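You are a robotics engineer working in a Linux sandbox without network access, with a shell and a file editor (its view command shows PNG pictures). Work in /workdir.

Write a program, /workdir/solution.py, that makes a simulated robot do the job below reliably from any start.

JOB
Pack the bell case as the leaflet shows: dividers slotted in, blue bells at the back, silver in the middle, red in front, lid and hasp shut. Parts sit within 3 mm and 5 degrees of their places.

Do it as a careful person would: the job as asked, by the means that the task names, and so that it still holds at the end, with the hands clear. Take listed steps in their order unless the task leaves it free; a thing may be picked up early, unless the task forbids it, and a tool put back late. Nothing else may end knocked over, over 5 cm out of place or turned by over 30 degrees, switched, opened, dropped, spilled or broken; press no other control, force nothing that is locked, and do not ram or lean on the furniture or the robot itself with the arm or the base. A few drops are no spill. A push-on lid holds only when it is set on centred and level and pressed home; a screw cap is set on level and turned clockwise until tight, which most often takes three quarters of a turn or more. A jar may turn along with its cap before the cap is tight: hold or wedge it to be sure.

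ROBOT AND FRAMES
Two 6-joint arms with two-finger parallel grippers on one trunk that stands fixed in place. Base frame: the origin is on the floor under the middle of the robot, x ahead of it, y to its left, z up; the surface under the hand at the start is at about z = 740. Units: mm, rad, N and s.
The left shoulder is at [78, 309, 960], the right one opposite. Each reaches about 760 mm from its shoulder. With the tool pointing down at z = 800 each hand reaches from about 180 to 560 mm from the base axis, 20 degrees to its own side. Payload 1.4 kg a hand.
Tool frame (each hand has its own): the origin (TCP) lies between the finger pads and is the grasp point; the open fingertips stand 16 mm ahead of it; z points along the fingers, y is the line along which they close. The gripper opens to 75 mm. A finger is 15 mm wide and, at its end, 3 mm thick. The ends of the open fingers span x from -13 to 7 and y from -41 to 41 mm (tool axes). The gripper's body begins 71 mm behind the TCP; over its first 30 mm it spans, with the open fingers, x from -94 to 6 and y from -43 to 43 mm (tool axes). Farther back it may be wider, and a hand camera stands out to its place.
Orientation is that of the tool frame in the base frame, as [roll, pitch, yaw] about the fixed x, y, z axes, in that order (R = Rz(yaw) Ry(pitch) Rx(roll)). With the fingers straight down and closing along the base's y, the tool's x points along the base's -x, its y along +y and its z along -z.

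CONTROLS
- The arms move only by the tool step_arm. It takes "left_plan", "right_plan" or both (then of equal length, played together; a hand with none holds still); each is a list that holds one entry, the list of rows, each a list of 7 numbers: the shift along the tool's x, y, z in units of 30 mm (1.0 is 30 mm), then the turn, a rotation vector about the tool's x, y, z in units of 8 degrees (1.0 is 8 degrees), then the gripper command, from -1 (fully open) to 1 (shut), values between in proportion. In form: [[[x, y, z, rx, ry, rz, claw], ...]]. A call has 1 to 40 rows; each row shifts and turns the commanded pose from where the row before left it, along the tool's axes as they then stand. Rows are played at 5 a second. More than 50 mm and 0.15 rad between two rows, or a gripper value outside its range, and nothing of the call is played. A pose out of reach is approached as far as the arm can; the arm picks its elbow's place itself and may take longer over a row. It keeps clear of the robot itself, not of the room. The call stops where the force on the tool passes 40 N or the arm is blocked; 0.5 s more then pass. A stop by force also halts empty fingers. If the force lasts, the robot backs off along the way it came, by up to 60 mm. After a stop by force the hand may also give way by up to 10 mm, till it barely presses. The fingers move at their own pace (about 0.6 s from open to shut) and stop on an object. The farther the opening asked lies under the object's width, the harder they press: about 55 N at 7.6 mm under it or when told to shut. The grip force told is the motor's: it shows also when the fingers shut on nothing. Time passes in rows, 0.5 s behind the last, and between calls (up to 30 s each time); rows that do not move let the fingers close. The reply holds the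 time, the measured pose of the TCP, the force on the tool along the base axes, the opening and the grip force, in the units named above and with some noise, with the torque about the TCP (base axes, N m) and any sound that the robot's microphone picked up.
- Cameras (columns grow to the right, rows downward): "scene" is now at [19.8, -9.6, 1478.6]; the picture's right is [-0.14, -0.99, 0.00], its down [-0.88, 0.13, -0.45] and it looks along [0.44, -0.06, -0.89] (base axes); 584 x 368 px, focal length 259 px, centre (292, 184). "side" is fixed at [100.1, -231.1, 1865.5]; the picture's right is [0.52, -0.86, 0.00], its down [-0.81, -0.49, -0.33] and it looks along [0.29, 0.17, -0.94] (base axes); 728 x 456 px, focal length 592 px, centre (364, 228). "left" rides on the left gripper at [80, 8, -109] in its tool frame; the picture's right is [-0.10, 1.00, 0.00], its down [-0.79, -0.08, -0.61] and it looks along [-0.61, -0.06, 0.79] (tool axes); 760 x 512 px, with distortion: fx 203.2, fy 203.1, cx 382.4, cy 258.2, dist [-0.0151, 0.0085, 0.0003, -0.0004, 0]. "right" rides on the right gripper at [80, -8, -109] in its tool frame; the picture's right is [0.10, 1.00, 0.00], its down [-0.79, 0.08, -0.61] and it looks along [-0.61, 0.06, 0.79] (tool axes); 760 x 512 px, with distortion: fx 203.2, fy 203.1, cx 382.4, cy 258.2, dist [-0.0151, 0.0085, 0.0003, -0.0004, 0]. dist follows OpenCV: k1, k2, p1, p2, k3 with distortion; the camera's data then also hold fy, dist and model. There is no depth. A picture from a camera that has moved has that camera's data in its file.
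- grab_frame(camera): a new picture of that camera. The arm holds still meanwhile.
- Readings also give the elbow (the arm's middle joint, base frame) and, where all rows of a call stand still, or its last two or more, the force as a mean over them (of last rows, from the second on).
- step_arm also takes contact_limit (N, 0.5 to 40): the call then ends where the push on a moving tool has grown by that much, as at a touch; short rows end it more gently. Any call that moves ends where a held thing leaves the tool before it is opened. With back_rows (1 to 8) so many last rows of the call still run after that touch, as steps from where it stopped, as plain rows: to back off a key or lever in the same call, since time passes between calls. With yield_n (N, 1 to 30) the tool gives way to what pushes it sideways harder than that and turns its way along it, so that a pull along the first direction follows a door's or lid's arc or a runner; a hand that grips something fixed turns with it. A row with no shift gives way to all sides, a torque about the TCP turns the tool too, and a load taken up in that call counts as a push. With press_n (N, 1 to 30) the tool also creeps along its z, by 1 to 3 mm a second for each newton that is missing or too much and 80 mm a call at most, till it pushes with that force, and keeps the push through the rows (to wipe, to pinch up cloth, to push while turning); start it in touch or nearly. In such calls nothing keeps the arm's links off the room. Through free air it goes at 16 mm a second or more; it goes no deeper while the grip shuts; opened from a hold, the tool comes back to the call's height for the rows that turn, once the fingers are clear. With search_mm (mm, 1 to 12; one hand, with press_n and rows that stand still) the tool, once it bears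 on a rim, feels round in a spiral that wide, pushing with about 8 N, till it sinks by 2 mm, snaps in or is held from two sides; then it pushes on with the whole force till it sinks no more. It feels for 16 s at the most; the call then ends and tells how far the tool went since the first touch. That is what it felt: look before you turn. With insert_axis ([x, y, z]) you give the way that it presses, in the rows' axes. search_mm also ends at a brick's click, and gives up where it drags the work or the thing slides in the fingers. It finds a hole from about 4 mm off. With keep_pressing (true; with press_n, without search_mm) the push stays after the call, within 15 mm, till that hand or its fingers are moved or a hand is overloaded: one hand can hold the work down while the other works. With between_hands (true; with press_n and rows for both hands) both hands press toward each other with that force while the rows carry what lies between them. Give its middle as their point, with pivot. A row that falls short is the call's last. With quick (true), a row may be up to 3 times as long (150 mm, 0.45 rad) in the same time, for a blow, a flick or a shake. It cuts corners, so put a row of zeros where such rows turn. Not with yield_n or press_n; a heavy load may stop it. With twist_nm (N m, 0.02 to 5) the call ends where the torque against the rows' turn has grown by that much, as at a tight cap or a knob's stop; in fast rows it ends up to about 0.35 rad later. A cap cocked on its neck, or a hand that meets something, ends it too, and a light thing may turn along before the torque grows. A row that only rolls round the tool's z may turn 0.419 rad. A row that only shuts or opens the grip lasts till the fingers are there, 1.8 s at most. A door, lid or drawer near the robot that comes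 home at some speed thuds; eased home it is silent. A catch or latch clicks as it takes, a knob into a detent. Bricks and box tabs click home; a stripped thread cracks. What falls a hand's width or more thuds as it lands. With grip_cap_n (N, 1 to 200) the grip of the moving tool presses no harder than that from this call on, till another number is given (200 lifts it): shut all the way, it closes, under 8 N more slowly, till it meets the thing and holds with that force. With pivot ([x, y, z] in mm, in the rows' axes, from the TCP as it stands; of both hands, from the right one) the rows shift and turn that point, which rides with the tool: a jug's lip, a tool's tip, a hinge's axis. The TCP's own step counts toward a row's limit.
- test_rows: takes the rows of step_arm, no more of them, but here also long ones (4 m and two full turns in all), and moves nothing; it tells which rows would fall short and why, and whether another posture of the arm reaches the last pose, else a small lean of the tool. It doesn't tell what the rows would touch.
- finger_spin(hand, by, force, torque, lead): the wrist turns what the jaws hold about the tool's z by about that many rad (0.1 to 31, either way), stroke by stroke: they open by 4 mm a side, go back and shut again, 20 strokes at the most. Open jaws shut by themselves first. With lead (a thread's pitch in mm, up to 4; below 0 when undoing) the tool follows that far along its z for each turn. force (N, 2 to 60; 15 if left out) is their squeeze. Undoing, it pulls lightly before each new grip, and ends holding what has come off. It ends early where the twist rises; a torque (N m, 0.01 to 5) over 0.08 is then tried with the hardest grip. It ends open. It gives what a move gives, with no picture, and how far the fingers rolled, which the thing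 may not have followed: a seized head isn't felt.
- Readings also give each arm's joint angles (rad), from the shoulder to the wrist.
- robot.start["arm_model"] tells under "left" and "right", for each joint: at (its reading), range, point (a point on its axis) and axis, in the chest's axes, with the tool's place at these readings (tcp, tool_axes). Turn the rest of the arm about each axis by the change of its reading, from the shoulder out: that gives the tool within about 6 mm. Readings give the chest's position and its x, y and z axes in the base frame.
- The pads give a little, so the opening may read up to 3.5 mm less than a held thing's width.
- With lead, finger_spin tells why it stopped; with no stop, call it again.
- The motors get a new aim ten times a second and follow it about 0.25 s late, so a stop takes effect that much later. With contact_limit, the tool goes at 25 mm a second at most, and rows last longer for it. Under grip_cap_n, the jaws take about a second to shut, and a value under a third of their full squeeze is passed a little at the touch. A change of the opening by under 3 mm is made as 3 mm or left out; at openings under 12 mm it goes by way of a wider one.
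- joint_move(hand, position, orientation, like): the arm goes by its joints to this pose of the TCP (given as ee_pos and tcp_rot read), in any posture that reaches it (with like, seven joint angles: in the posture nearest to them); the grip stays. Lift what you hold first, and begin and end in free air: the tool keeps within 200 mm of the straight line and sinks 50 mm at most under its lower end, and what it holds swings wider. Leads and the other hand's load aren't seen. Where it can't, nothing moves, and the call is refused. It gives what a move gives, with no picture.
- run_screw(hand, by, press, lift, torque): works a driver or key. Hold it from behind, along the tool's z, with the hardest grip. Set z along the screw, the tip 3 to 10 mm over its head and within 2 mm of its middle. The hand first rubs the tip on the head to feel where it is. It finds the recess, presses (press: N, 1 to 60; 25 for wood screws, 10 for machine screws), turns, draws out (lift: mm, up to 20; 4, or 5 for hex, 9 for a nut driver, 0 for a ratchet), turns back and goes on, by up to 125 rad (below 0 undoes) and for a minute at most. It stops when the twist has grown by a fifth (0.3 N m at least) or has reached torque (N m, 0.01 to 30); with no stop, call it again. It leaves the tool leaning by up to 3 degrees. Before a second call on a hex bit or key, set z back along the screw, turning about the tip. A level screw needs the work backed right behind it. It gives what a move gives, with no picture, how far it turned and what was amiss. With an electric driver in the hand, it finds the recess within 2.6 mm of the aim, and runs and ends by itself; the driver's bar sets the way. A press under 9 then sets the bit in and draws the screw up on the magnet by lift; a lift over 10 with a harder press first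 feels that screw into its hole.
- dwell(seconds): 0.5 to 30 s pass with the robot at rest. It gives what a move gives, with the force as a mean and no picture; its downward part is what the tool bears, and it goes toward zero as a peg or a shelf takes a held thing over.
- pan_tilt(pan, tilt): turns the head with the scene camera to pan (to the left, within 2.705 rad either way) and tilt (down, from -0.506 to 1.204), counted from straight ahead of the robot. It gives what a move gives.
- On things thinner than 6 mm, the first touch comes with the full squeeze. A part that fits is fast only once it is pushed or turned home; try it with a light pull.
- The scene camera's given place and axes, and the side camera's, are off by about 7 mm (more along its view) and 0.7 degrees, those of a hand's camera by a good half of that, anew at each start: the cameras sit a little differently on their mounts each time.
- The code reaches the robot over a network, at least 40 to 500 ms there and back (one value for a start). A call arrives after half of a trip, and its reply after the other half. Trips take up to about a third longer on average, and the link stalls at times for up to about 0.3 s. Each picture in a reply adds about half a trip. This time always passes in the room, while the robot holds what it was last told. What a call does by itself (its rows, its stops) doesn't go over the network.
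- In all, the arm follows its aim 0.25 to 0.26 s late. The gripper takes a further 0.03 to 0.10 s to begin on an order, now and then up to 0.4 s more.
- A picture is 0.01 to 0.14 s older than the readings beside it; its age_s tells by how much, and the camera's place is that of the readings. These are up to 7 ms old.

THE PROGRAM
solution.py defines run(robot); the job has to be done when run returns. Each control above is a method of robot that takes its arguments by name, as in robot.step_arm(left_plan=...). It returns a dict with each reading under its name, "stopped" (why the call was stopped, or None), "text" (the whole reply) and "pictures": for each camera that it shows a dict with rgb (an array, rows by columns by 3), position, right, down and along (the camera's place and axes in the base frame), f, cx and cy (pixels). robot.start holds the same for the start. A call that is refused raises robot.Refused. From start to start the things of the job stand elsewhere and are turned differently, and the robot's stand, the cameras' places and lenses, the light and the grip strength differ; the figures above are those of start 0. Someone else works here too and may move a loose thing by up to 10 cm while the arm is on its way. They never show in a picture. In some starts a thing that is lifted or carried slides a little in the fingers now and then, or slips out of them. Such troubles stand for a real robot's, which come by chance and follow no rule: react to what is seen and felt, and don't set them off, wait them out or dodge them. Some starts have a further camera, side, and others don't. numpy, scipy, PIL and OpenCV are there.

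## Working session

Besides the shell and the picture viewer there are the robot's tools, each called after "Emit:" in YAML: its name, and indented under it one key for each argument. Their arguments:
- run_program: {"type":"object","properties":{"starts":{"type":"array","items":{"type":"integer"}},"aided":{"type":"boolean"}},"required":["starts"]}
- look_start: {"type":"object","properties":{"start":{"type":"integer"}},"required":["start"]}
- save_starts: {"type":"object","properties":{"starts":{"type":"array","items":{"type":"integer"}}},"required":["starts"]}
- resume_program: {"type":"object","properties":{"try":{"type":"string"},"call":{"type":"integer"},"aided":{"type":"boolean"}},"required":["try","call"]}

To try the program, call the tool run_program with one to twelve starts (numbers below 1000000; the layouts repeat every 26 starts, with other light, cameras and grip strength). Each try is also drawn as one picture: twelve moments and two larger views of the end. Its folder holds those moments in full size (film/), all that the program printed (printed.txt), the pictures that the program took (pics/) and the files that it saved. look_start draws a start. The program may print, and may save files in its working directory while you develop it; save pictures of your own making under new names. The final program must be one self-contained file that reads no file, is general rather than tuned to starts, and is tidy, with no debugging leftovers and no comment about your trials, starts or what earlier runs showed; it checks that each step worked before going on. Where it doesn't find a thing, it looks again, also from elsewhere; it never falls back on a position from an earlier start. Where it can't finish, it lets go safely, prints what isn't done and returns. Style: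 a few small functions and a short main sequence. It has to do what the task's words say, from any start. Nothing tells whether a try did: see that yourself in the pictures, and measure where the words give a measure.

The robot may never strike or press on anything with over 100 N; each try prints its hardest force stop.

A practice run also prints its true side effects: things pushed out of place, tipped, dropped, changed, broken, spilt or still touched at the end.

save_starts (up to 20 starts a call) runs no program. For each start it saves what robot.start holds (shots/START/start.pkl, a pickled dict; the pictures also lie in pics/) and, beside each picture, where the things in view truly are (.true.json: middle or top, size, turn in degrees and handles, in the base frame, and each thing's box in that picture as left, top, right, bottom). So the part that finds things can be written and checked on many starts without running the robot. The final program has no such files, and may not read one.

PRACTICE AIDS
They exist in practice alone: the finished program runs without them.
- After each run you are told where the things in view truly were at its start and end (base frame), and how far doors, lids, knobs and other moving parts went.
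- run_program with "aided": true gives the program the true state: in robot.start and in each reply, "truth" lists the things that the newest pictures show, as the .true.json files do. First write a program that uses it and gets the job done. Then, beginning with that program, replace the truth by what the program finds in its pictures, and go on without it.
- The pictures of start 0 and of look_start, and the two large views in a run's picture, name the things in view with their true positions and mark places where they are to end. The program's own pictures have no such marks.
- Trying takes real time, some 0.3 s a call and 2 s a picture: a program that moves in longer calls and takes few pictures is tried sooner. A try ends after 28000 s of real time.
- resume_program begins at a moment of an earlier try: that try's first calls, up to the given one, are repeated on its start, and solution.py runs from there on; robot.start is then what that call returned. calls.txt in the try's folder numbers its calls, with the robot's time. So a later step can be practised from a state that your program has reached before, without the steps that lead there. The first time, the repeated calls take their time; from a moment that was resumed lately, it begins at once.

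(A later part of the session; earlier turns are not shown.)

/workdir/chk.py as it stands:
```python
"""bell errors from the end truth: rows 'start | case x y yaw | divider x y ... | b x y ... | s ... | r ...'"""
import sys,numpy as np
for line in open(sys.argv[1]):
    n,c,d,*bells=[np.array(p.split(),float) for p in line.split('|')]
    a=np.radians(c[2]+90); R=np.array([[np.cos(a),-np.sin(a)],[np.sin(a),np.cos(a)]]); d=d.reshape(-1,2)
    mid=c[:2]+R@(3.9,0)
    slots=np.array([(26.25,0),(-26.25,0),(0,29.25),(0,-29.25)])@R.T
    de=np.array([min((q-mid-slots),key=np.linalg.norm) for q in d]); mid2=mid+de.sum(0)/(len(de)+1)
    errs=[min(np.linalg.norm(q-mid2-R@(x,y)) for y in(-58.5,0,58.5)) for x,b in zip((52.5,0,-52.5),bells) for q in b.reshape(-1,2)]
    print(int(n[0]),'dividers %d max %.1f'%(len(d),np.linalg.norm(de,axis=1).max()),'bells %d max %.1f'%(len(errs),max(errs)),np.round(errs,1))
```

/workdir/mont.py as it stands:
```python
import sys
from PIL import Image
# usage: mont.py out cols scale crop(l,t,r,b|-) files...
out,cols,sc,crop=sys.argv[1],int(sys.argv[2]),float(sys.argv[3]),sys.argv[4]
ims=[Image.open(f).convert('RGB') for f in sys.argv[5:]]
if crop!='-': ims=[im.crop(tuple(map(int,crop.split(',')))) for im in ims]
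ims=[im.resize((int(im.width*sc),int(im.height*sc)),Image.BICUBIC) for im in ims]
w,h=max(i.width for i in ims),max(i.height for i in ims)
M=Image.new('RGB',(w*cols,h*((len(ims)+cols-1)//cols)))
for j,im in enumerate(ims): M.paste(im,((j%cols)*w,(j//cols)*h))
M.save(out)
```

Emit:
run_program:
  starts: [107,108,109,110,111,112,113,114,115,116,117,118]

```text
start 107: the program ran to its end; ended at 1126 s after 619 calls; force stops 1, the hardest at 40 N; side effects: none; picture: runs/053_start107/film.png
truly, at the start (base frame, mm): bell case middle [430.0, 127.0, 768.0], turned -111.0 degrees; long divider middle [465.0, 477.0, 767.0], turned -55.0 degrees; short divider middle [399.0, 432.0, 767.0], turned -55.0 degrees; long divider middle [432.0, 455.0, 767.0], turned -55.0 degrees; short divider middle [366.0, 409.0, 767.0], turned -55.0 degrees; blue souvenir bell middle [460.0, -140.0, 788.0], turned 90.0 degrees; blue souvenir bell middle [310.0, -215.0, 788.0], turned 90.0 degrees; blue souvenir bell middle [385.0, -65.0, 788.0], turned 90.0 degrees; silver souvenir bell middle [310.0, -65.0, 788.0], turned 90.0 degrees; silver souvenir bell middle [460.0, -215.0, 788.0], turned 90.0 degrees; silver souvenir bell middle [385.0, -140.0, 788.0], turned 90.0 degrees; red souvenir bell middle [385.0, -215.0, 788.0], turned 90.0 degrees; red souvenir bell middle [460.0, -65.0, 788.0], turned 90.0 degrees; red souvenir bell middle [306.0, -150.0, 788.0], turned -149.0 degrees; brass hasp middle [554.0, 78.0, 991.0], turned to 80.0 degrees (shut 0.0, open 100.0); bell case lid middle [558.0, 77.0, 877.0], turned to 100.0 degrees (shut 0.0, open 100.0)
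truly, at the end (base frame, mm): bell case middle [430.0, 127.0, 768.0], turned -112.0 degrees; long divider middle [458.0, 116.0, 769.0], turned 68.0 degrees; short divider middle [423.0, 98.0, 769.0], turned -22.0 degrees; long divider middle [410.0, 135.0, 769.0], turned -112.0 degrees; short divider middle [444.0, 153.0, 769.0], turned -22.0 degrees; blue souvenir bell middle [462.0, 52.0, 790.0], turned 140.0 degrees; blue souvenir bell middle [483.0, 107.0, 790.0], turned 128.0 degrees; blue souvenir bell middle [503.0, 160.0, 790.0], turned 115.0 degrees; silver souvenir bell middle [455.0, 180.0, 790.0], turned 104.0 degrees; silver souvenir bell middle [412.0, 71.0, 790.0], turned 105.0 degrees; silver souvenir bell middle [433.0, 127.0, 790.0], turned 128.0 degrees; red souvenir bell middle [385.0, 145.0, 790.0], turned 131.0 degrees; red souvenir bell middle [363.0, 92.0, 790.0], turned 128.0 degrees; red souvenir bell middle [406.0, 200.0, 790.0], turned -157.0 degrees; divider tray middle [411.0, 441.0, 753.0], turned -55.0 degrees; brass hasp middle [352.0, 158.0, 783.0], turned to 0.0 degrees (shut 0.0, open 100.0)
truly, parts that move: brass hasp turns from 0 (shut) to 100 (open) degrees: 80 at the start, -0 to 80.1 on the way, 0 at the end; bell case lid turns from 0 (shut) to 100 (open) degrees: 100 at the start, -0 to 100 on the way, -0 at the end
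Trouble: stopped in row 7 (right hand): the held thing left the tool; the commanded pose is now the measured one

start 108: the program ran to its end; ended at 1193 s after 563 calls; force stops 0; side effects: none; picture: runs/053_start108/film.png
truly, at the start (base frame, mm): bell case middle [503.0, 170.0, 768.0], turned -83.0 degrees; long divider middle [515.0, 441.0, 767.0], turned -88.0 degrees; short divider middle [435.0, 438.0, 767.0], turned -88.0 degrees; long divider middle [475.0, 440.0, 767.0], turned -88.0 degrees; short divider middle [395.0, 437.0, 767.0], turned -88.0 degrees; blue souvenir bell middle [511.0, -118.0, 788.0], turned 86.0 degrees; blue souvenir bell middle [357.0, -183.0, 788.0], turned 86.0 degrees; blue souvenir bell middle [441.0, -38.0, 788.0], turned 86.0 degrees; silver souvenir bell middle [367.0, -33.0, 788.0], turned 86.0 degrees; silver souvenir bell middle [506.0, -193.0, 788.0], turned 86.0 degrees; silver souvenir bell middle [436.0, -113.0, 788.0], turned 86.0 degrees; red souvenir bell middle [431.0, -188.0, 788.0], turned 86.0 degrees; red souvenir bell middle [516.0, -43.0, 788.0], turned 86.0 degrees; red souvenir bell middle [362.0, -108.0, 788.0], turned 86.0 degrees; souvenir bell tray middle [436.0, -113.0, 747.0], turned -94.0 degrees; brass hasp middle [636.0, 188.0, 991.0], turned to 80.0 degrees (shut 0.0, open 100.0)
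truly, at the end (base frame, mm): bell case middle [503.0, 170.0, 768.0], turned -83.0 degrees; long divider middle [532.0, 174.0, 769.0], turned 97.0 degrees; short divider middle [510.0, 142.0, 769.0], turned -173.0 degrees; long divider middle [480.0, 167.0, 769.0], turned 97.0 degrees; short divider middle [502.0, 200.0, 769.0], turned -173.0 degrees; blue souvenir bell middle [566.0, 120.0, 790.0], turned 178.0 degrees; blue souvenir bell middle [551.0, 235.0, 790.0], turned 140.0 degrees; blue souvenir bell middle [558.0, 178.0, 790.0], turned 127.0 degrees; silver souvenir bell middle [499.0, 229.0, 790.0], turned 105.0 degrees; silver souvenir bell middle [513.0, 113.0, 790.0], turned -170.0 degrees; silver souvenir bell middle [506.0, 172.0, 790.0], turned 117.0 degrees; red souvenir bell middle [464.0, 106.0, 790.0], turned 82.0 degrees; red souvenir bell middle [454.0, 165.0, 790.0], turned 105.0 degrees; red souvenir bell middle [446.0, 222.0, 790.0], turned 116.0 degrees; divider tray middle [452.0, 439.0, 753.0], turned -88.0 degrees; brass hasp middle [419.0, 159.0, 783.0], turned to 0.0 degrees (shut 0.0, open 100.0)
truly, parts that move: brass hasp turns from 0 (shut) to 100 (open) degrees: 80 at the start, -0 to 80.2 on the way, 0 at the end; bell case lid turns from 0 (shut) to 100 (open) degrees: 100 at the start, -0 to 100 on the way, -0 at the end

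start 109: the program ran to its end; ended at 961 s after 523 calls; force stops 0; side effects: none; picture: runs/053_start109/film.png
truly, at the start (base frame, mm): bell case middle [477.0, 142.0, 768.0], turned -79.0 degrees; long divider middle [497.0, 384.0, 767.0], turned -103.0 degrees; short divider middle [419.0, 403.0, 767.0], turned -103.0 degrees; long divider middle [458.0, 393.0, 767.0], turned -103.0 degrees; short divider middle [381.0, 412.0, 767.0], turned -103.0 degrees; blue souvenir bell middle [513.0, -119.0, 788.0], turned 94.0 degrees; blue souvenir bell middle [369.0, -205.0, 788.0], turned 94.0 degrees; blue souvenir bell middle [433.0, -49.0, 788.0], turned 94.0 degrees; silver souvenir bell middle [358.0, -55.0, 788.0], turned 94.0 degrees; silver souvenir bell middle [518.0, -193.0, 788.0], turned 94.0 degrees; silver souvenir bell middle [438.0, -124.0, 788.0], turned 94.0 degrees; red souvenir bell middle [444.0, -199.0, 788.0], turned 94.0 degrees; red souvenir bell middle [507.0, -44.0, 788.0], turned 94.0 degrees; red souvenir bell middle [363.0, -130.0, 788.0], turned 94.0 degrees; brass hasp middle [609.0, 168.0, 991.0], turned to 80.0 degrees (shut 0.0, open 100.0); bell case lid middle [613.0, 169.0, 877.0], turned to 100.0 degrees (shut 0.0, open 100.0)
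truly, at the end (base frame, mm): bell case middle [478.0, 142.0, 768.0], turned -79.0 degrees; long divider middle [508.0, 147.0, 769.0], turned 102.0 degrees; short divider middle [488.0, 114.0, 769.0], turned -168.0 degrees; long divider middle [456.0, 137.0, 769.0], turned 102.0 degrees; short divider middle [475.0, 171.0, 769.0], turned -168.0 degrees; blue souvenir bell middle [545.0, 96.0, 790.0], turned 94.0 degrees; blue souvenir bell middle [521.0, 211.0, 790.0], turned 140.0 degrees; blue souvenir bell middle [532.0, 153.0, 790.0], turned 142.0 degrees; silver souvenir bell middle [469.0, 200.0, 790.0], turned 133.0 degrees; silver souvenir bell middle [494.0, 85.0, 790.0], turned 119.0 degrees; silver souvenir bell middle [482.0, 143.0, 790.0], turned 129.0 degrees; red souvenir bell middle [430.0, 132.0, 790.0], turned 36.0 degrees; red souvenir bell middle [419.0, 190.0, 790.0], turned 121.0 degrees; red souvenir bell middle [442.0, 75.0, 790.0], turned 121.0 degrees; divider tray middle [435.0, 399.0, 753.0], turned -103.0 degrees; brass hasp middle [395.0, 125.0, 783.0], turned to -0.0 degrees (shut 0.0, open 100.0)
truly, parts that move: brass hasp turns from 0 (shut) to 100 (open) degrees: 80 at the start, -0 to 80.1 on the way, -0 at the end; bell case lid turns from 0 (shut) to 100 (open) degrees: 100 at the start, -0 to 100 on the way, -0 at the end
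Trouble: stopped in row 9 (right hand): the held thing left the tool; the commanded pose is now the measured one
Trouble: stopped in row 12 (right hand): the held thing left the tool; the commanded pose is now the measured one

start 110: the program ran to its end; ended at 774 s after 469 calls; force stops 0; side effects: none; picture: runs/053_start110/film.png
truly, at the start (base frame, mm): bell case middle [450.0, 34.0, 768.0], turned -98.0 degrees; long divider middle [526.0, 334.0, 767.0], turned -92.0 degrees; short divider middle [446.0, 336.0, 767.0], turned -92.0 degrees; long divider middle [486.0, 335.0, 767.0], turned -92.0 degrees; short divider middle [406.0, 337.0, 767.0], turned -92.0 degrees; blue souvenir bell middle [510.0, -240.0, 788.0], turned 90.0 degrees; blue souvenir bell middle [360.0, -315.0, 788.0], turned 90.0 degrees; blue souvenir bell middle [435.0, -165.0, 788.0], turned 90.0 degrees; silver souvenir bell middle [360.0, -165.0, 788.0], turned 90.0 degrees; silver souvenir bell middle [510.0, -315.0, 788.0], turned 90.0 degrees; silver souvenir bell middle [435.0, -240.0, 788.0], turned 90.0 degrees; red souvenir bell middle [435.0, -315.0, 788.0], turned 90.0 degrees; red souvenir bell middle [510.0, -165.0, 788.0], turned 90.0 degrees; red souvenir bell middle [360.0, -240.0, 788.0], turned 90.0 degrees; divider tray middle [466.0, 335.0, 753.0], turned -92.0 degrees; souvenir bell tray middle [435.0, -240.0, 747.0], turned -90.0 degrees
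truly, at the end (base frame, mm): bell case middle [450.0, 34.0, 768.0], turned -98.0 degrees; long divider middle [480.0, 29.0, 769.0], turned 82.0 degrees; short divider middle [450.0, 4.0, 769.0], turned 172.0 degrees; long divider middle [428.0, 37.0, 769.0], turned 82.0 degrees; short divider middle [458.0, 62.0, 769.0], turned 172.0 degrees; blue souvenir bell middle [506.0, 26.0, 790.0], turned 155.0 degrees; blue souvenir bell middle [498.0, -32.0, 790.0], turned 94.0 degrees; blue souvenir bell middle [513.0, 84.0, 790.0], turned 118.0 degrees; silver souvenir bell middle [454.0, 33.0, 790.0], turned 108.0 degrees; silver souvenir bell middle [446.0, -26.0, 790.0], turned 118.0 degrees; silver souvenir bell middle [463.0, 91.0, 790.0], turned 83.0 degrees; red souvenir bell middle [403.0, 41.0, 790.0], turned 120.0 degrees; red souvenir bell middle [395.0, -18.0, 790.0], turned 106.0 degrees; red souvenir bell middle [411.0, 98.0, 790.0], turned 106.0 degrees; divider tray middle [462.0, 336.0, 753.0], turned -92.0 degrees; souvenir bell tray middle [435.0, -240.0, 747.0], turned -90.0 degrees
truly, parts that move: brass hasp turns from 0 (shut) to 100 (open) degrees: 80 at the start, -0 to 80.3 on the way, 0 at the end; bell case lid turns from 0 (shut) to 100 (open) degrees: 100 at the start, -0 to 100 on the way, -0 at the end

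start 111: the program ran to its end; ended at 854 s after 448 calls; force stops 0; side effects: none; picture: runs/053_start111/film.png
truly, at the start (base frame, mm): bell case middle [400.0, 127.0, 768.0], turned -94.0 degrees; long divider middle [415.0, 441.0, 767.0], turned -85.0 degrees; short divider middle [336.0, 433.0, 767.0], turned -85.0 degrees; long divider middle [375.0, 437.0, 767.0], turned -85.0 degrees; short divider middle [296.0, 430.0, 767.0], turned -85.0 degrees; blue souvenir bell middle [410.0, -140.0, 788.0], turned 90.0 degrees; blue souvenir bell middle [260.0, -215.0, 788.0], turned 90.0 degrees; blue souvenir bell middle [335.0, -65.0, 788.0], turned 90.0 degrees; silver souvenir bell middle [260.0, -65.0, 788.0], turned 90.0 degrees; silver souvenir bell middle [410.0, -215.0, 788.0], turned 90.0 degrees; silver souvenir bell middle [335.0, -140.0, 788.0], turned 90.0 degrees; red souvenir bell middle [335.0, -215.0, 788.0], turned 90.0 degrees; red souvenir bell middle [410.0, -65.0, 788.0], turned 90.0 degrees; red souvenir bell middle [260.0, -140.0, 788.0], turned 90.0 degrees; brass hasp middle [534.0, 118.0, 991.0], turned to 80.0 degrees (shut 0.0, open 100.0); souvenir bell tray middle [335.0, -140.0, 747.0], turned -90.0 degrees
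truly, at the end (base frame, mm): bell case middle [400.0, 127.0, 768.0], turned -94.0 degrees; long divider middle [430.0, 125.0, 769.0], turned 87.0 degrees; short divider middle [402.0, 97.0, 769.0], turned 177.0 degrees; long divider middle [378.0, 128.0, 769.0], turned 86.0 degrees; short divider middle [405.0, 156.0, 769.0], turned 176.0 degrees; blue souvenir bell middle [456.0, 124.0, 790.0], turned 133.0 degrees; blue souvenir bell middle [453.0, 65.0, 790.0], turned 170.0 degrees; blue souvenir bell middle [459.0, 181.0, 790.0], turned 133.0 degrees; silver souvenir bell middle [399.0, 67.0, 790.0], turned 40.0 degrees; silver souvenir bell middle [404.0, 126.0, 790.0], turned 145.0 degrees; silver souvenir bell middle [408.0, 185.0, 790.0], turned 110.0 degrees; red souvenir bell middle [349.0, 71.0, 790.0], turned 98.0 degrees; red souvenir bell middle [355.0, 187.0, 790.0], turned 157.0 degrees; red souvenir bell middle [353.0, 130.0, 790.0], turned 49.0 degrees; divider tray middle [356.0, 435.0, 753.0], turned -84.0 degrees; brass hasp middle [316.0, 132.0, 783.0], turned to 0.0 degrees (shut 0.0, open 100.0)
truly, parts that move: brass hasp turns from 0 (shut) to 100 (open) degrees: 80 at the start, 0 to 80.1 on the way, 0 at the end; bell case lid turns from 0 (shut) to 100 (open) degrees: 100 at the start, -0 to 100 on the way, -0 at the end

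start 112: the program ran to its end; ended at 967 s after 529 calls; force stops 0; side effects: none; picture: runs/053_start112/film.png
truly, at the start (base frame, mm): bell case middle [461.0, 29.0, 768.0], turned -99.0 degrees; long divider middle [508.0, 318.0, 767.0], turned -97.0 degrees; short divider middle [428.0, 328.0, 767.0], turned -97.0 degrees; long divider middle [468.0, 323.0, 767.0], turned -97.0 degrees; short divider middle [388.0, 333.0, 767.0], turned -97.0 degrees; blue souvenir bell middle [519.0, -220.0, 788.0], turned 91.0 degrees; blue souvenir bell middle [371.0, -299.0, 788.0], turned 91.0 degrees; blue souvenir bell middle [442.0, -147.0, 788.0], turned 91.0 degrees; silver souvenir bell middle [358.0, -140.0, 788.0], turned 114.0 degrees; silver souvenir bell middle [521.0, -295.0, 788.0], turned 91.0 degrees; silver souvenir bell middle [444.0, -222.0, 788.0], turned 91.0 degrees; red souvenir bell middle [446.0, -297.0, 788.0], turned 91.0 degrees; red souvenir bell middle [517.0, -145.0, 788.0], turned 91.0 degrees; red souvenir bell middle [369.0, -224.0, 788.0], turned 91.0 degrees; divider tray middle [448.0, 326.0, 753.0], turned -97.0 degrees; souvenir bell tray middle [444.0, -222.0, 747.0], turned -89.0 degrees
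truly, at the end (base frame, mm): bell case middle [461.0, 29.0, 768.0], turned -99.0 degrees; long divider middle [491.0, 24.0, 769.0], turned 81.0 degrees; short divider middle [461.0, -1.0, 769.0], turned 171.0 degrees; long divider middle [439.0, 32.0, 769.0], turned 81.0 degrees; short divider middle [469.0, 57.0, 769.0], turned 171.0 degrees; blue souvenir bell middle [508.0, -38.0, 790.0], turned 155.0 degrees; blue souvenir bell middle [517.0, 20.0, 790.0], turned 94.0 degrees; blue souvenir bell middle [525.0, 79.0, 790.0], turned 118.0 degrees; silver souvenir bell middle [465.0, 28.0, 790.0], turned 119.0 degrees; silver souvenir bell middle [455.0, -29.0, 790.0], turned 119.0 degrees; silver souvenir bell middle [474.0, 85.0, 790.0], turned 107.0 degrees; red souvenir bell middle [414.0, 36.0, 790.0], turned 119.0 degrees; red souvenir bell middle [405.0, -21.0, 790.0], turned 107.0 degrees; red souvenir bell middle [421.0, 93.0, 790.0], turned 131.0 degrees; divider tray middle [442.0, 327.0, 753.0], turned -96.0 degrees; souvenir bell tray middle [444.0, -222.0, 747.0], turned -89.0 degrees
truly, parts that move: brass hasp turns from 0 (shut) to 100 (open) degrees: 80 at the start, -0 to 80.1 on the way, 0 at the end; bell case lid turns from 0 (shut) to 100 (open) degrees: 100 at the start, -0 to 100 on the way, -0 at the end

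start 113: the program ran to its end; ended at 806 s after 503 calls; force stops 0; side effects: none; picture: runs/053_start113/film.png
truly, at the start (base frame, mm): bell case middle [423.0, 152.0, 768.0], turned -89.0 degrees; long divider middle [459.0, 454.0, 767.0], turned -77.0 degrees; short divider middle [381.0, 436.0, 767.0], turned -77.0 degrees; long divider middle [420.0, 445.0, 767.0], turned -77.0 degrees; short divider middle [342.0, 427.0, 767.0], turned -77.0 degrees; blue souvenir bell middle [460.0, -140.0, 788.0], turned 90.0 degrees; blue souvenir bell middle [310.0, -215.0, 788.0], turned 90.0 degrees; blue souvenir bell middle [385.0, -65.0, 788.0], turned 90.0 degrees; silver souvenir bell middle [310.0, -65.0, 788.0], turned 90.0 degrees; silver souvenir bell middle [460.0, -215.0, 788.0], turned 90.0 degrees; silver souvenir bell middle [385.0, -140.0, 788.0], turned 90.0 degrees; red souvenir bell middle [385.0, -215.0, 788.0], turned 90.0 degrees; red souvenir bell middle [460.0, -65.0, 788.0], turned 90.0 degrees; red souvenir bell middle [310.0, -140.0, 788.0], turned 90.0 degrees; souvenir bell tray middle [385.0, -140.0, 747.0], turned -90.0 degrees; brass hasp middle [557.0, 154.0, 991.0], turned to 80.0 degrees (shut 0.0, open 100.0)
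truly, at the end (base frame, mm): bell case middle [423.0, 152.0, 768.0], turned -89.0 degrees; long divider middle [454.0, 152.0, 769.0], turned 91.0 degrees; short divider middle [428.0, 123.0, 769.0], turned -179.0 degrees; long divider middle [401.0, 152.0, 769.0], turned 91.0 degrees; short divider middle [427.0, 181.0, 769.0], turned -179.0 degrees; blue souvenir bell middle [482.0, 94.0, 790.0], turned 164.0 degrees; blue souvenir bell middle [479.0, 153.0, 790.0], turned 140.0 degrees; blue souvenir bell middle [479.0, 212.0, 790.0], turned 127.0 degrees; silver souvenir bell middle [429.0, 93.0, 790.0], turned 118.0 degrees; silver souvenir bell middle [428.0, 151.0, 790.0], turned 92.0 degrees; red souvenir bell middle [376.0, 151.0, 790.0], turned 118.0 degrees; red souvenir bell middle [376.0, 93.0, 790.0], turned 115.0 degrees; red souvenir bell middle [374.0, 209.0, 790.0], turned 104.0 degrees; divider tray middle [400.0, 440.0, 753.0], turned -77.0 degrees; brass hasp middle [339.0, 151.0, 783.0], turned to 0.0 degrees (shut 0.0, open 100.0); bell case lid middle [427.0, 152.0, 828.0], turned to -0.0 degrees (shut 0.0, open 100.0)
truly, parts that move: brass hasp turns from 0 (shut) to 100 (open) degrees: 80 at the start, -0 to 80.3 on the way, 0 at the end; bell case lid turns from 0 (shut) to 100 (open) degrees: 100 at the start, -0 to 100 on the way, -0 at the end

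start 114: the program ran to its end; ended at 882 s after 554 calls; force stops 0; side effects: none; picture: runs/053_start114/film.png
truly, at the start (base frame, mm): bell case middle [454.0, 16.0, 768.0], turned -82.0 degrees; long divider middle [518.0, 253.0, 767.0], turned -108.0 degrees; short divider middle [441.0, 277.0, 767.0], turned -108.0 degrees; long divider middle [480.0, 265.0, 767.0], turned -108.0 degrees; short divider middle [403.0, 289.0, 767.0], turned -108.0 degrees; blue souvenir bell middle [510.0, -290.0, 788.0], turned 90.0 degrees; blue souvenir bell middle [360.0, -365.0, 788.0], turned 90.0 degrees; blue souvenir bell middle [435.0, -215.0, 788.0], turned 90.0 degrees; silver souvenir bell middle [360.0, -215.0, 788.0], turned 90.0 degrees; silver souvenir bell middle [510.0, -365.0, 788.0], turned 90.0 degrees; silver souvenir bell middle [435.0, -290.0, 788.0], turned 90.0 degrees; red souvenir bell middle [435.0, -365.0, 788.0], turned 90.0 degrees; red souvenir bell middle [510.0, -215.0, 788.0], turned 90.0 degrees; red souvenir bell middle [360.0, -290.0, 788.0], turned 90.0 degrees; divider tray middle [460.0, 271.0, 753.0], turned -108.0 degrees; souvenir bell tray middle [435.0, -290.0, 747.0], turned -90.0 degrees
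truly, at the end (base frame, mm): bell case middle [455.0, 16.0, 768.0], turned -82.0 degrees; long divider middle [432.0, 13.0, 769.0], turned 98.0 degrees; short divider middle [462.0, -13.0, 769.0], turned -172.0 degrees; long divider middle [484.0, 20.0, 769.0], turned 98.0 degrees; short divider middle [454.0, 46.0, 769.0], turned -172.0 degrees; blue souvenir bell middle [518.0, -34.0, 790.0], turned 170.0 degrees; blue souvenir bell middle [504.0, 83.0, 790.0], turned 136.0 degrees; blue souvenir bell middle [510.0, 23.0, 790.0], turned 100.0 degrees; silver souvenir bell middle [460.0, 17.0, 790.0], turned 112.0 degrees; silver souvenir bell middle [468.0, -41.0, 790.0], turned 147.0 degrees; silver souvenir bell middle [450.0, 75.0, 790.0], turned 124.0 degrees; red souvenir bell middle [400.0, 68.0, 790.0], turned 110.0 degrees; red souvenir bell middle [416.0, -48.0, 790.0], turned 122.0 degrees; red souvenir bell middle [408.0, 10.0, 790.0], turned 136.0 degrees; souvenir bell tray middle [435.0, -290.0, 747.0], turned -90.0 degrees; divider tray middle [460.0, 271.0, 753.0], turned -108.0 degrees
truly, parts that move: bell case lid turns from 0 (shut) to 100 (open) degrees: 100 at the start, -0 to 100 on the way, -0 at the end; brass hasp turns from 0 (shut) to 100 (open) degrees: 80 at the start, 1 to 80.1 on the way, 1 at the end

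start 115: the program ran to its end; ended at 743 s after 494 calls; force stops 0; side effects: none; picture: runs/053_start115/film.png
truly, at the start (base frame, mm): bell case middle [455.0, 49.0, 768.0], turned -111.0 degrees; long divider middle [444.0, 298.0, 767.0], turned -89.0 degrees; short divider middle [364.0, 297.0, 767.0], turned -89.0 degrees; long divider middle [404.0, 298.0, 767.0], turned -89.0 degrees; short divider middle [324.0, 297.0, 767.0], turned -89.0 degrees; blue souvenir bell middle [470.0, -222.0, 788.0], turned 25.0 degrees; blue souvenir bell middle [317.0, -315.0, 788.0], turned 91.0 degrees; blue souvenir bell middle [389.0, -163.0, 788.0], turned 91.0 degrees; silver souvenir bell middle [314.0, -165.0, 788.0], turned 91.0 degrees; silver souvenir bell middle [467.0, -312.0, 788.0], turned 91.0 degrees; silver souvenir bell middle [391.0, -238.0, 788.0], turned 91.0 degrees; red souvenir bell middle [403.0, -328.0, 788.0], turned -64.0 degrees; red souvenir bell middle [464.0, -162.0, 788.0], turned 91.0 degrees; red souvenir bell middle [316.0, -240.0, 788.0], turned 91.0 degrees; souvenir bell tray middle [391.0, -238.0, 747.0], turned -89.0 degrees; brass hasp middle [581.0, 2.0, 991.0], turned to 80.0 degrees (shut 0.0, open 100.0)
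truly, at the end (base frame, mm): bell case middle [456.0, 49.0, 768.0], turned -111.0 degrees; long divider middle [484.0, 38.0, 769.0], turned -111.0 degrees; short divider middle [449.0, 20.0, 769.0], turned -21.0 degrees; long divider middle [435.0, 57.0, 769.0], turned -111.0 degrees; short divider middle [470.0, 75.0, 769.0], turned -21.0 degrees; blue souvenir bell middle [488.0, -26.0, 790.0], turned 62.0 degrees; blue souvenir bell middle [508.0, 29.0, 790.0], turned 129.0 degrees; blue souvenir bell middle [530.0, 84.0, 790.0], turned 117.0 degrees; silver souvenir bell middle [439.0, -8.0, 790.0], turned 69.0 degrees; silver souvenir bell middle [459.0, 47.0, 790.0], turned 130.0 degrees; silver souvenir bell middle [480.0, 102.0, 790.0], turned 130.0 degrees; red souvenir bell middle [410.0, 65.0, 790.0], turned -52.0 degrees; red souvenir bell middle [389.0, 12.0, 790.0], turned 107.0 degrees; red souvenir bell middle [430.0, 120.0, 790.0], turned 94.0 degrees; divider tray middle [386.0, 298.0, 753.0], turned -89.0 degrees; souvenir bell tray middle [391.0, -238.0, 747.0], turned -89.0 degrees
truly, parts that move: brass hasp turns from 0 (shut) to 100 (open) degrees: 80 at the start, -0 to 80.2 on the way, 0.1 at the end; bell case lid turns from 0 (shut) to 100 (open) degrees: 100 at the start, -0 to 100 on the way, -0 at the end

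start 116: the program ran to its end; ended at 880 s after 495 calls; force stops 0; side effects: none; picture: runs/053_start116/film.png
truly, at the start (base frame, mm): bell case middle [506.0, 139.0, 768.0], turned -76.0 degrees; long divider middle [497.0, 394.0, 767.0], turned -86.0 degrees; short divider middle [417.0, 389.0, 767.0], turned -86.0 degrees; long divider middle [457.0, 391.0, 767.0], turned -86.0 degrees; short divider middle [377.0, 386.0, 767.0], turned -86.0 degrees; blue souvenir bell middle [510.0, -140.0, 788.0], turned 90.0 degrees; blue souvenir bell middle [360.0, -215.0, 788.0], turned 90.0 degrees; blue souvenir bell middle [435.0, -65.0, 788.0], turned 90.0 degrees; silver souvenir bell middle [360.0, -65.0, 788.0], turned 90.0 degrees; silver souvenir bell middle [510.0, -215.0, 788.0], turned 90.0 degrees; silver souvenir bell middle [435.0, -140.0, 788.0], turned 90.0 degrees; red souvenir bell middle [435.0, -215.0, 788.0], turned 90.0 degrees; red souvenir bell middle [510.0, -65.0, 788.0], turned 90.0 degrees; red souvenir bell middle [360.0, -140.0, 788.0], turned 90.0 degrees; brass hasp middle [636.0, 173.0, 991.0], turned to 80.0 degrees (shut 0.0, open 100.0); bell case lid middle [639.0, 174.0, 877.0], turned to 100.0 degrees (shut 0.0, open 100.0)
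truly, at the end (base frame, mm): bell case middle [506.0, 139.0, 768.0], turned -76.0 degrees; long divider middle [535.0, 147.0, 769.0], turned 104.0 degrees; short divider middle [517.0, 111.0, 769.0], turned -166.0 degrees; long divider middle [484.0, 134.0, 769.0], turned 104.0 degrees; short divider middle [502.0, 168.0, 769.0], turned -166.0 degrees; blue souvenir bell middle [575.0, 97.0, 790.0], turned 119.0 degrees; blue souvenir bell middle [545.0, 210.0, 790.0], turned 153.0 degrees; blue souvenir bell middle [559.0, 154.0, 790.0], turned 140.0 degrees; silver souvenir bell middle [494.0, 197.0, 790.0], turned 128.0 degrees; silver souvenir bell middle [525.0, 83.0, 790.0], turned 119.0 degrees; silver souvenir bell middle [509.0, 141.0, 790.0], turned 153.0 degrees; red souvenir bell middle [474.0, 71.0, 790.0], turned 128.0 degrees; red souvenir bell middle [460.0, 127.0, 790.0], turned 92.0 degrees; red souvenir bell middle [445.0, 184.0, 790.0], turned 129.0 degrees; divider tray middle [435.0, 390.0, 753.0], turned -86.0 degrees; brass hasp middle [424.0, 118.0, 783.0], turned to 0.4 degrees (shut 0.0, open 100.0)
truly, parts that move: brass hasp turns from 0 (shut) to 100 (open) degrees: 80 at the start, 0.4 to 80.1 on the way, 0.4 at the end; bell case lid turns from 0 (shut) to 100 (open) degrees: 100 at the start, -0 to 100 on the way, -0 at the end

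start 117: the program ran to its end; ended at 794 s after 467 calls; force stops 0; side effects: none; picture: runs/053_start117/film.png
truly, at the start (base frame, mm): bell case middle [477.0, 63.0, 768.0], turned -91.0 degrees; long divider middle [497.0, 312.0, 767.0], turned -119.0 degrees; short divider middle [427.0, 351.0, 767.0], turned -119.0 degrees; long divider middle [462.0, 331.0, 767.0], turned -119.0 degrees; short divider middle [392.0, 370.0, 767.0], turned -119.0 degrees; blue souvenir bell middle [510.0, -240.0, 788.0], turned 90.0 degrees; blue souvenir bell middle [360.0, -315.0, 788.0], turned 90.0 degrees; blue souvenir bell middle [435.0, -165.0, 788.0], turned 90.0 degrees; silver souvenir bell middle [360.0, -165.0, 788.0], turned 90.0 degrees; silver souvenir bell middle [510.0, -315.0, 788.0], turned 90.0 degrees; silver souvenir bell middle [435.0, -240.0, 788.0], turned 90.0 degrees; red souvenir bell middle [435.0, -315.0, 788.0], turned 90.0 degrees; red souvenir bell middle [506.0, -178.0, 788.0], turned 49.0 degrees; red souvenir bell middle [360.0, -240.0, 788.0], turned 90.0 degrees; souvenir bell tray middle [435.0, -240.0, 747.0], turned -90.0 degrees; brass hasp middle [611.0, 60.0, 991.0], turned to 80.0 degrees (shut 0.0, open 100.0)
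truly, at the end (base frame, mm): bell case middle [477.0, 63.0, 768.0], turned -91.0 degrees; long divider middle [507.0, 62.0, 769.0], turned 89.0 degrees; short divider middle [480.0, 34.0, 769.0], turned 178.0 degrees; long divider middle [455.0, 64.0, 769.0], turned 89.0 degrees; short divider middle [482.0, 92.0, 769.0], turned 179.0 degrees; blue souvenir bell middle [533.0, 62.0, 790.0], turned 172.0 degrees; blue souvenir bell middle [532.0, 4.0, 790.0], turned 100.0 degrees; blue souvenir bell middle [534.0, 121.0, 790.0], turned 123.0 degrees; silver souvenir bell middle [478.0, 5.0, 790.0], turned 104.0 degrees; silver souvenir bell middle [480.0, 62.0, 790.0], turned 125.0 degrees; silver souvenir bell middle [482.0, 122.0, 790.0], turned 112.0 degrees; red souvenir bell middle [427.0, 6.0, 790.0], turned 125.0 degrees; red souvenir bell middle [430.0, 123.0, 790.0], turned 74.0 degrees; red souvenir bell middle [428.0, 65.0, 790.0], turned 113.0 degrees; divider tray middle [438.0, 345.0, 753.0], turned -119.0 degrees; souvenir bell tray middle [435.0, -240.0, 747.0], turned -90.0 degrees
truly, parts that move: brass hasp turns from 0 (shut) to 100 (open) degrees: 80 at the start, -0 to 80.1 on the way, -0 at the end; bell case lid turns from 0 (shut) to 100 (open) degrees: 100 at the start, -0 to 100 on the way, -0 at the end
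Trouble: stopped in row 6 (right hand): the held thing left the tool; the commanded pose is now the measured one

start 118: the program ran to its end; ended at 801 s after 531 calls; force stops 0; side effects: none; picture: runs/053_start118/film.png
truly, at the start (base frame, mm): bell case middle [441.0, -25.0, 768.0], turned -106.0 degrees; long divider middle [460.0, 242.0, 767.0], turned -94.0 degrees; short divider middle [380.0, 247.0, 767.0], turned -94.0 degrees; long divider middle [420.0, 245.0, 767.0], turned -94.0 degrees; short divider middle [340.0, 250.0, 767.0], turned -94.0 degrees; blue souvenir bell middle [466.0, -279.0, 788.0], turned 95.0 degrees; blue souvenir bell middle [323.0, -367.0, 788.0], turned 95.0 degrees; blue souvenir bell middle [385.0, -211.0, 788.0], turned 95.0 degrees; silver souvenir bell middle [310.0, -217.0, 788.0], turned 95.0 degrees; silver souvenir bell middle [473.0, -354.0, 788.0], turned 95.0 degrees; silver souvenir bell middle [392.0, -286.0, 788.0], turned 95.0 degrees; red souvenir bell middle [398.0, -360.0, 788.0], turned 95.0 degrees; red souvenir bell middle [460.0, -204.0, 788.0], turned 95.0 degrees; red souvenir bell middle [317.0, -292.0, 788.0], turned 95.0 degrees; souvenir bell tray middle [392.0, -286.0, 747.0], turned -85.0 degrees; divider tray middle [400.0, 246.0, 753.0], turned -94.0 degrees
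truly, at the end (base frame, mm): bell case middle [442.0, -25.0, 768.0], turned -106.0 degrees; long divider middle [471.0, -34.0, 769.0], turned -106.0 degrees; short divider middle [437.0, -54.0, 769.0], turned -16.0 degrees; long divider middle [421.0, -19.0, 769.0], turned -106.0 degrees; short divider middle [454.0, 2.0, 769.0], turned -16.0 degrees; blue souvenir bell middle [480.0, -97.0, 790.0], turned 138.0 degrees; blue souvenir bell middle [512.0, 15.0, 790.0], turned 139.0 degrees; blue souvenir bell middle [496.0, -42.0, 790.0], turned 54.0 degrees; silver souvenir bell middle [445.0, -26.0, 790.0], turned 69.0 degrees; silver souvenir bell middle [428.0, -82.0, 790.0], turned 126.0 degrees; silver souvenir bell middle [462.0, 29.0, 790.0], turned 144.0 degrees; red souvenir bell middle [379.0, -67.0, 790.0], turned 100.0 degrees; red souvenir bell middle [396.0, -12.0, 790.0], turned 79.0 degrees; souvenir bell tray middle [392.0, -286.0, 747.0], turned -85.0 degrees; divider tray middle [399.0, 246.0, 753.0], turned -94.0 degrees
truly, parts that move: brass hasp turns from 0 (shut) to 100 (open) degrees: 80 at the start, -0 to 80.1 on the way, 0 at the end; bell case lid turns from 0 (shut) to 100 (open) degrees: 100 at the start, -0 to 100 on the way, -0 at the end
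```

```bash
cd /workdir && cat > v/053.txt <<'E'
107|430 127 -112|458 116 423 98 410 135 444 153|462 52 483 107 503 160|455 180 412 71 433 127|385 145 363 92 406 200
108|503 170 -83|532 174 510 142 480 167 502 200|566 120 551 235 558 178|499 229 513 113 506 172|464 106 454 165 446 222
109|478 142 -78.5|508 147 488 114 456 137 475 171|545 96 521 211 532 153|469 200 494 85 482 143|430 132 419 190 442 75
110|450 34 -98|480 29 450 4 428 37 458 62|506 26 498 -32 513 84|454 33 446 -26 463 91|403 41 395 -18 411 98
111|400 127 -93.5|430 125 402 97 378 128 405 156|456 124 453 65 459 181|399 67 404 126 408 185|349 71 355 187 353 130
112|461 29 -99|491 24 461 -1 439 32 469 57|508 -38 517 20 525 79|465 28 455 -29 474 85|414 36 405 -21 421 93
113|423 152 -89|454 152 428 123 401 152 427 181|482 94 479 153 479 212|429 93 428 151|376 151 376 93 374 209
114|455 16 -82|432 13 462 -13 484 20 454 46|518 -34 504 83 510 23|460 17 468 -41 450 75|400 68 416 -48 408 10
115|456 49 -111|484 38 449 20 435 57 470 75|488 -26 508 29 530 84|439 -8 459 47 480 102|410 65 389 12 430 120
116|506 139 -76|535 147 517 111 484 134 502 168|575 97 545 210 559 154|494 197 525 83 509 141|474 71 460 127 445 184
117|477 63 -91.3|507 62 480 34 455 64 482 92|533 62 532 4 534 121|478 5 480 62 482 122|427 6 430 123 428 65
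118|442 -25 -106|471 -34 437 -54 421 -19 454 2|480 -97 512 15 496 -42|445 -26 428 -82 462 29|379 -67 396 -12
E
python3 chk.py v/053.txt; for s in 107 113 118; do ls runs/053_start$s; ls runs/053_start$s/pics/*.png | tail -9 | xargs -n1 basename | tr '\n' ' '; echo; done; grep -v "step_arm$\|grab_frame$\|test_rows$" runs/053_start107/calls.txt | head -20; cmp solution.py final_B.py && echo same
```

```text
107 dividers 4 max 0.8 bells 9 max 1.7 [1.6 1.3 1.3 0.7 0.3 1.7 0.2 1.1 1.1]
108 dividers 4 max 1.4 bells 9 max 2.8 [1.1 0.2 0.9 0.2 0.5 1.3 2.8 0.7 1. ]
109 dividers 4 max 1.1 bells 9 max 1.2 [0.5 1.  1.2 1.1 0.6 0.7 0.3 0.9 0.4]
110 dividers 4 max 0.8 bells 9 max 1.2 [0.2 0.2 1.1 0.1 1.2 0.9 1.2 1.2 0.9]
111 dividers 4 max 0.7 bells 9 max 1.7 [0.7 0.4 1.1 1.7 0.6 0.7 1.2 1.1 1.6]
112 dividers 4 max 0.9 bells 9 max 1.7 [0.3 0.2 1.7 0.1 1.1 0.9 0.9 1.1 1.7]
113 dividers 4 max 1.0 bells 8 max 1.2 [1.2 0.9 0.6 0.8 1.2 1.1 0.4 0.6]
114 dividers 4 max 1.1 bells 9 max 2.3 [0.3 2.3 0.8 1.9 1.7 0.6 2.1 1.8 2. ]
115 dividers 4 max 0.3 bells 9 max 1.8 [0.4 0.6 0.8 1.  0.7 0.5 1.4 0.6 1.8]
116 dividers 4 max 0.8 bells 9 max 2.0 [1.1 1.5 2.  1.4 1.3 1.2 1.3 1.4 0.5]
117 dividers 4 max 0.6 bells 9 max 1.7 [0.5 0.7 1.1 1.7 1.4 0.6 0.4 0.4 1. ]
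118 dividers 4 max 0.7 bells 8 max 1.7 [0.1 0.6 1.3 0.8 1.7 1.  1.  0.8]
calls.txt
film
film.png
pics
printed.txt
solution.py
637_right.png 643_right.png 648_right.png 650_right.png 652_right.png 655_right.png 658_left.png 670_left.png 673_left.png 
calls.txt
film
film.png
pics
printed.txt
solution.py
516_right.png 519_right.png 521_right.png 523_right.png 528_right.png 531_right.png 535_left.png 547_left.png 551_left.png 
calls.txt
film
film.png
pics
printed.txt
solution.py
544_right.png 546_right.png 555_right.png 557_right.png 560_right.png 563_right.png 566_left.png 578_left.png 581_left.png 
3 6.6 s pan_tilt
355 602.5 s pan_tilt
same
```

```bash
cd /workdir && python3 mont.py v/a.png 3 1.3 180,20,600,340 runs/053_start113/pics/535_left.png runs/053_start118/pics/566_left.png $(ls runs/053_start108/pics/*.png | tail -3 | head -1) runs/053_start113/pics/531_right.png runs/053_start118/pics/563_right.png $(ls runs/053_start108/pics/*.png | tail -4 | head -1); ls runs/053_start108/pics/*.png | tail -22 | xargs -n1 basename | tr '\n' ' '; cat runs/053_start108/pics/$(ls runs/053_start108/pics | grep json | tail -4 | head -1); echo; awk '{t=$2; printf "%s:%s%.1f ", $1, substr($4,1,1), t-p; p=t}' runs/053_start107/calls.txt | tr ' ' '\n' | sed -n 340,470p | tr '\n' ' '
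```

```text
521_left.png 523_left.png 525_left.png 531_left.png 535_left.png 537_left.png 542_left.png 545_left.png 549_right.png 551_right.png 556_right.png 558_right.png 560_right.png 573_right.png 580_right.png 590_right.png 596_right.png 598_right.png 601_right.png 604_left.png 616_left.png 619_left.png {"position": [346.8, 59.5, 961.6], "right": [-0.3766, 0.9262, -0.0156], "down": [0.2054, 0.1, 0.9736], "along": [0.9033, 0.3635, -0.2278], "f": 203.2, "cx": 382.4, "cy": 258.2, "fy": 203.1, "dist": [-0.0151, 0.0085, 0.0003, -0.0004, 0], "model": "radial", "age_s": 0.015}
340:g0.3 341:s5.4 342:s4.3 343:g0.3 344:s3.9 345:g0.2 346:s2.8 347:s1.6 348:s1.3 349:s1.6 350:s2.0 351:s1.3 352:s1.6 353:s1.6 354:s4.3 355:p1.3 356:g0.2 357:s8.1 358:g0.3 359:s4.4 360:g0.3 361:s16.4 362:g0.3 363:s6.3 364:g0.2 365:s4.1 366:g0.3 367:s4.2 368:g0.3 369:s6.2 370:g0.3 371:s6.3 372:g0.3 373:s2.1 374:s5.8 375:s1.5 376:g0.3 377:s2.1 378:s3.5 379:s1.6 380:g0.3 381:s3.0 382:g0.3 383:s17.5 384:g0.3 385:s2.1 386:s5.7 387:s1.6 388:g0.3 389:s2.1 390:s3.6 391:s1.6 392:g0.2 393:s4.1 394:g0.3 395:s6.3 396:g0.3 397:s4.1 398:g0.2 399:s2.1 400:s3.6 401:s1.6 402:g0.2 403:s2.1 404:s3.6 405:s1.6 406:g0.2 407:s17.6 408:g0.3 409:s6.3 410:g0.2 411:s4.1 412:g0.2 413:s3.8 414:g0.3 415:s2.6 416:g0.2 417:s2.8 418:s1.6 419:s1.4 420:s1.5 421:s3.2 422:g0.3 423:s3.9 424:g0.2 425:s2.4 426:g0.3 427:s1.8 428:s1.3 429:s2.0 430:s1.4 431:s1.3 432:g0.3 433:s1.7 434:s1.3 435:s1.4 436:s1.4 437:s1.4 438:s1.3 439:g0.3 440:s1.7 441:s1.3 442:s1.4 443:g0.3 444:s1.6 445:g0.3 446:s1.7 447:s1.3 448:s1.4 449:g0.3 450:s1.8 451:s2.8 452:g0.3 453:s4.9 454:g0.3 455:s3.5 456:g0.2 457:s2.8 458:s1.6 459:s1.5 460:s3.2 461:g0.3 462:s4.1 463:g0.2 464:s2.4 465:g0.2 466:s2.2 467:s2.1 468:s1.4 469:s1.4 470:s1.4 
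```

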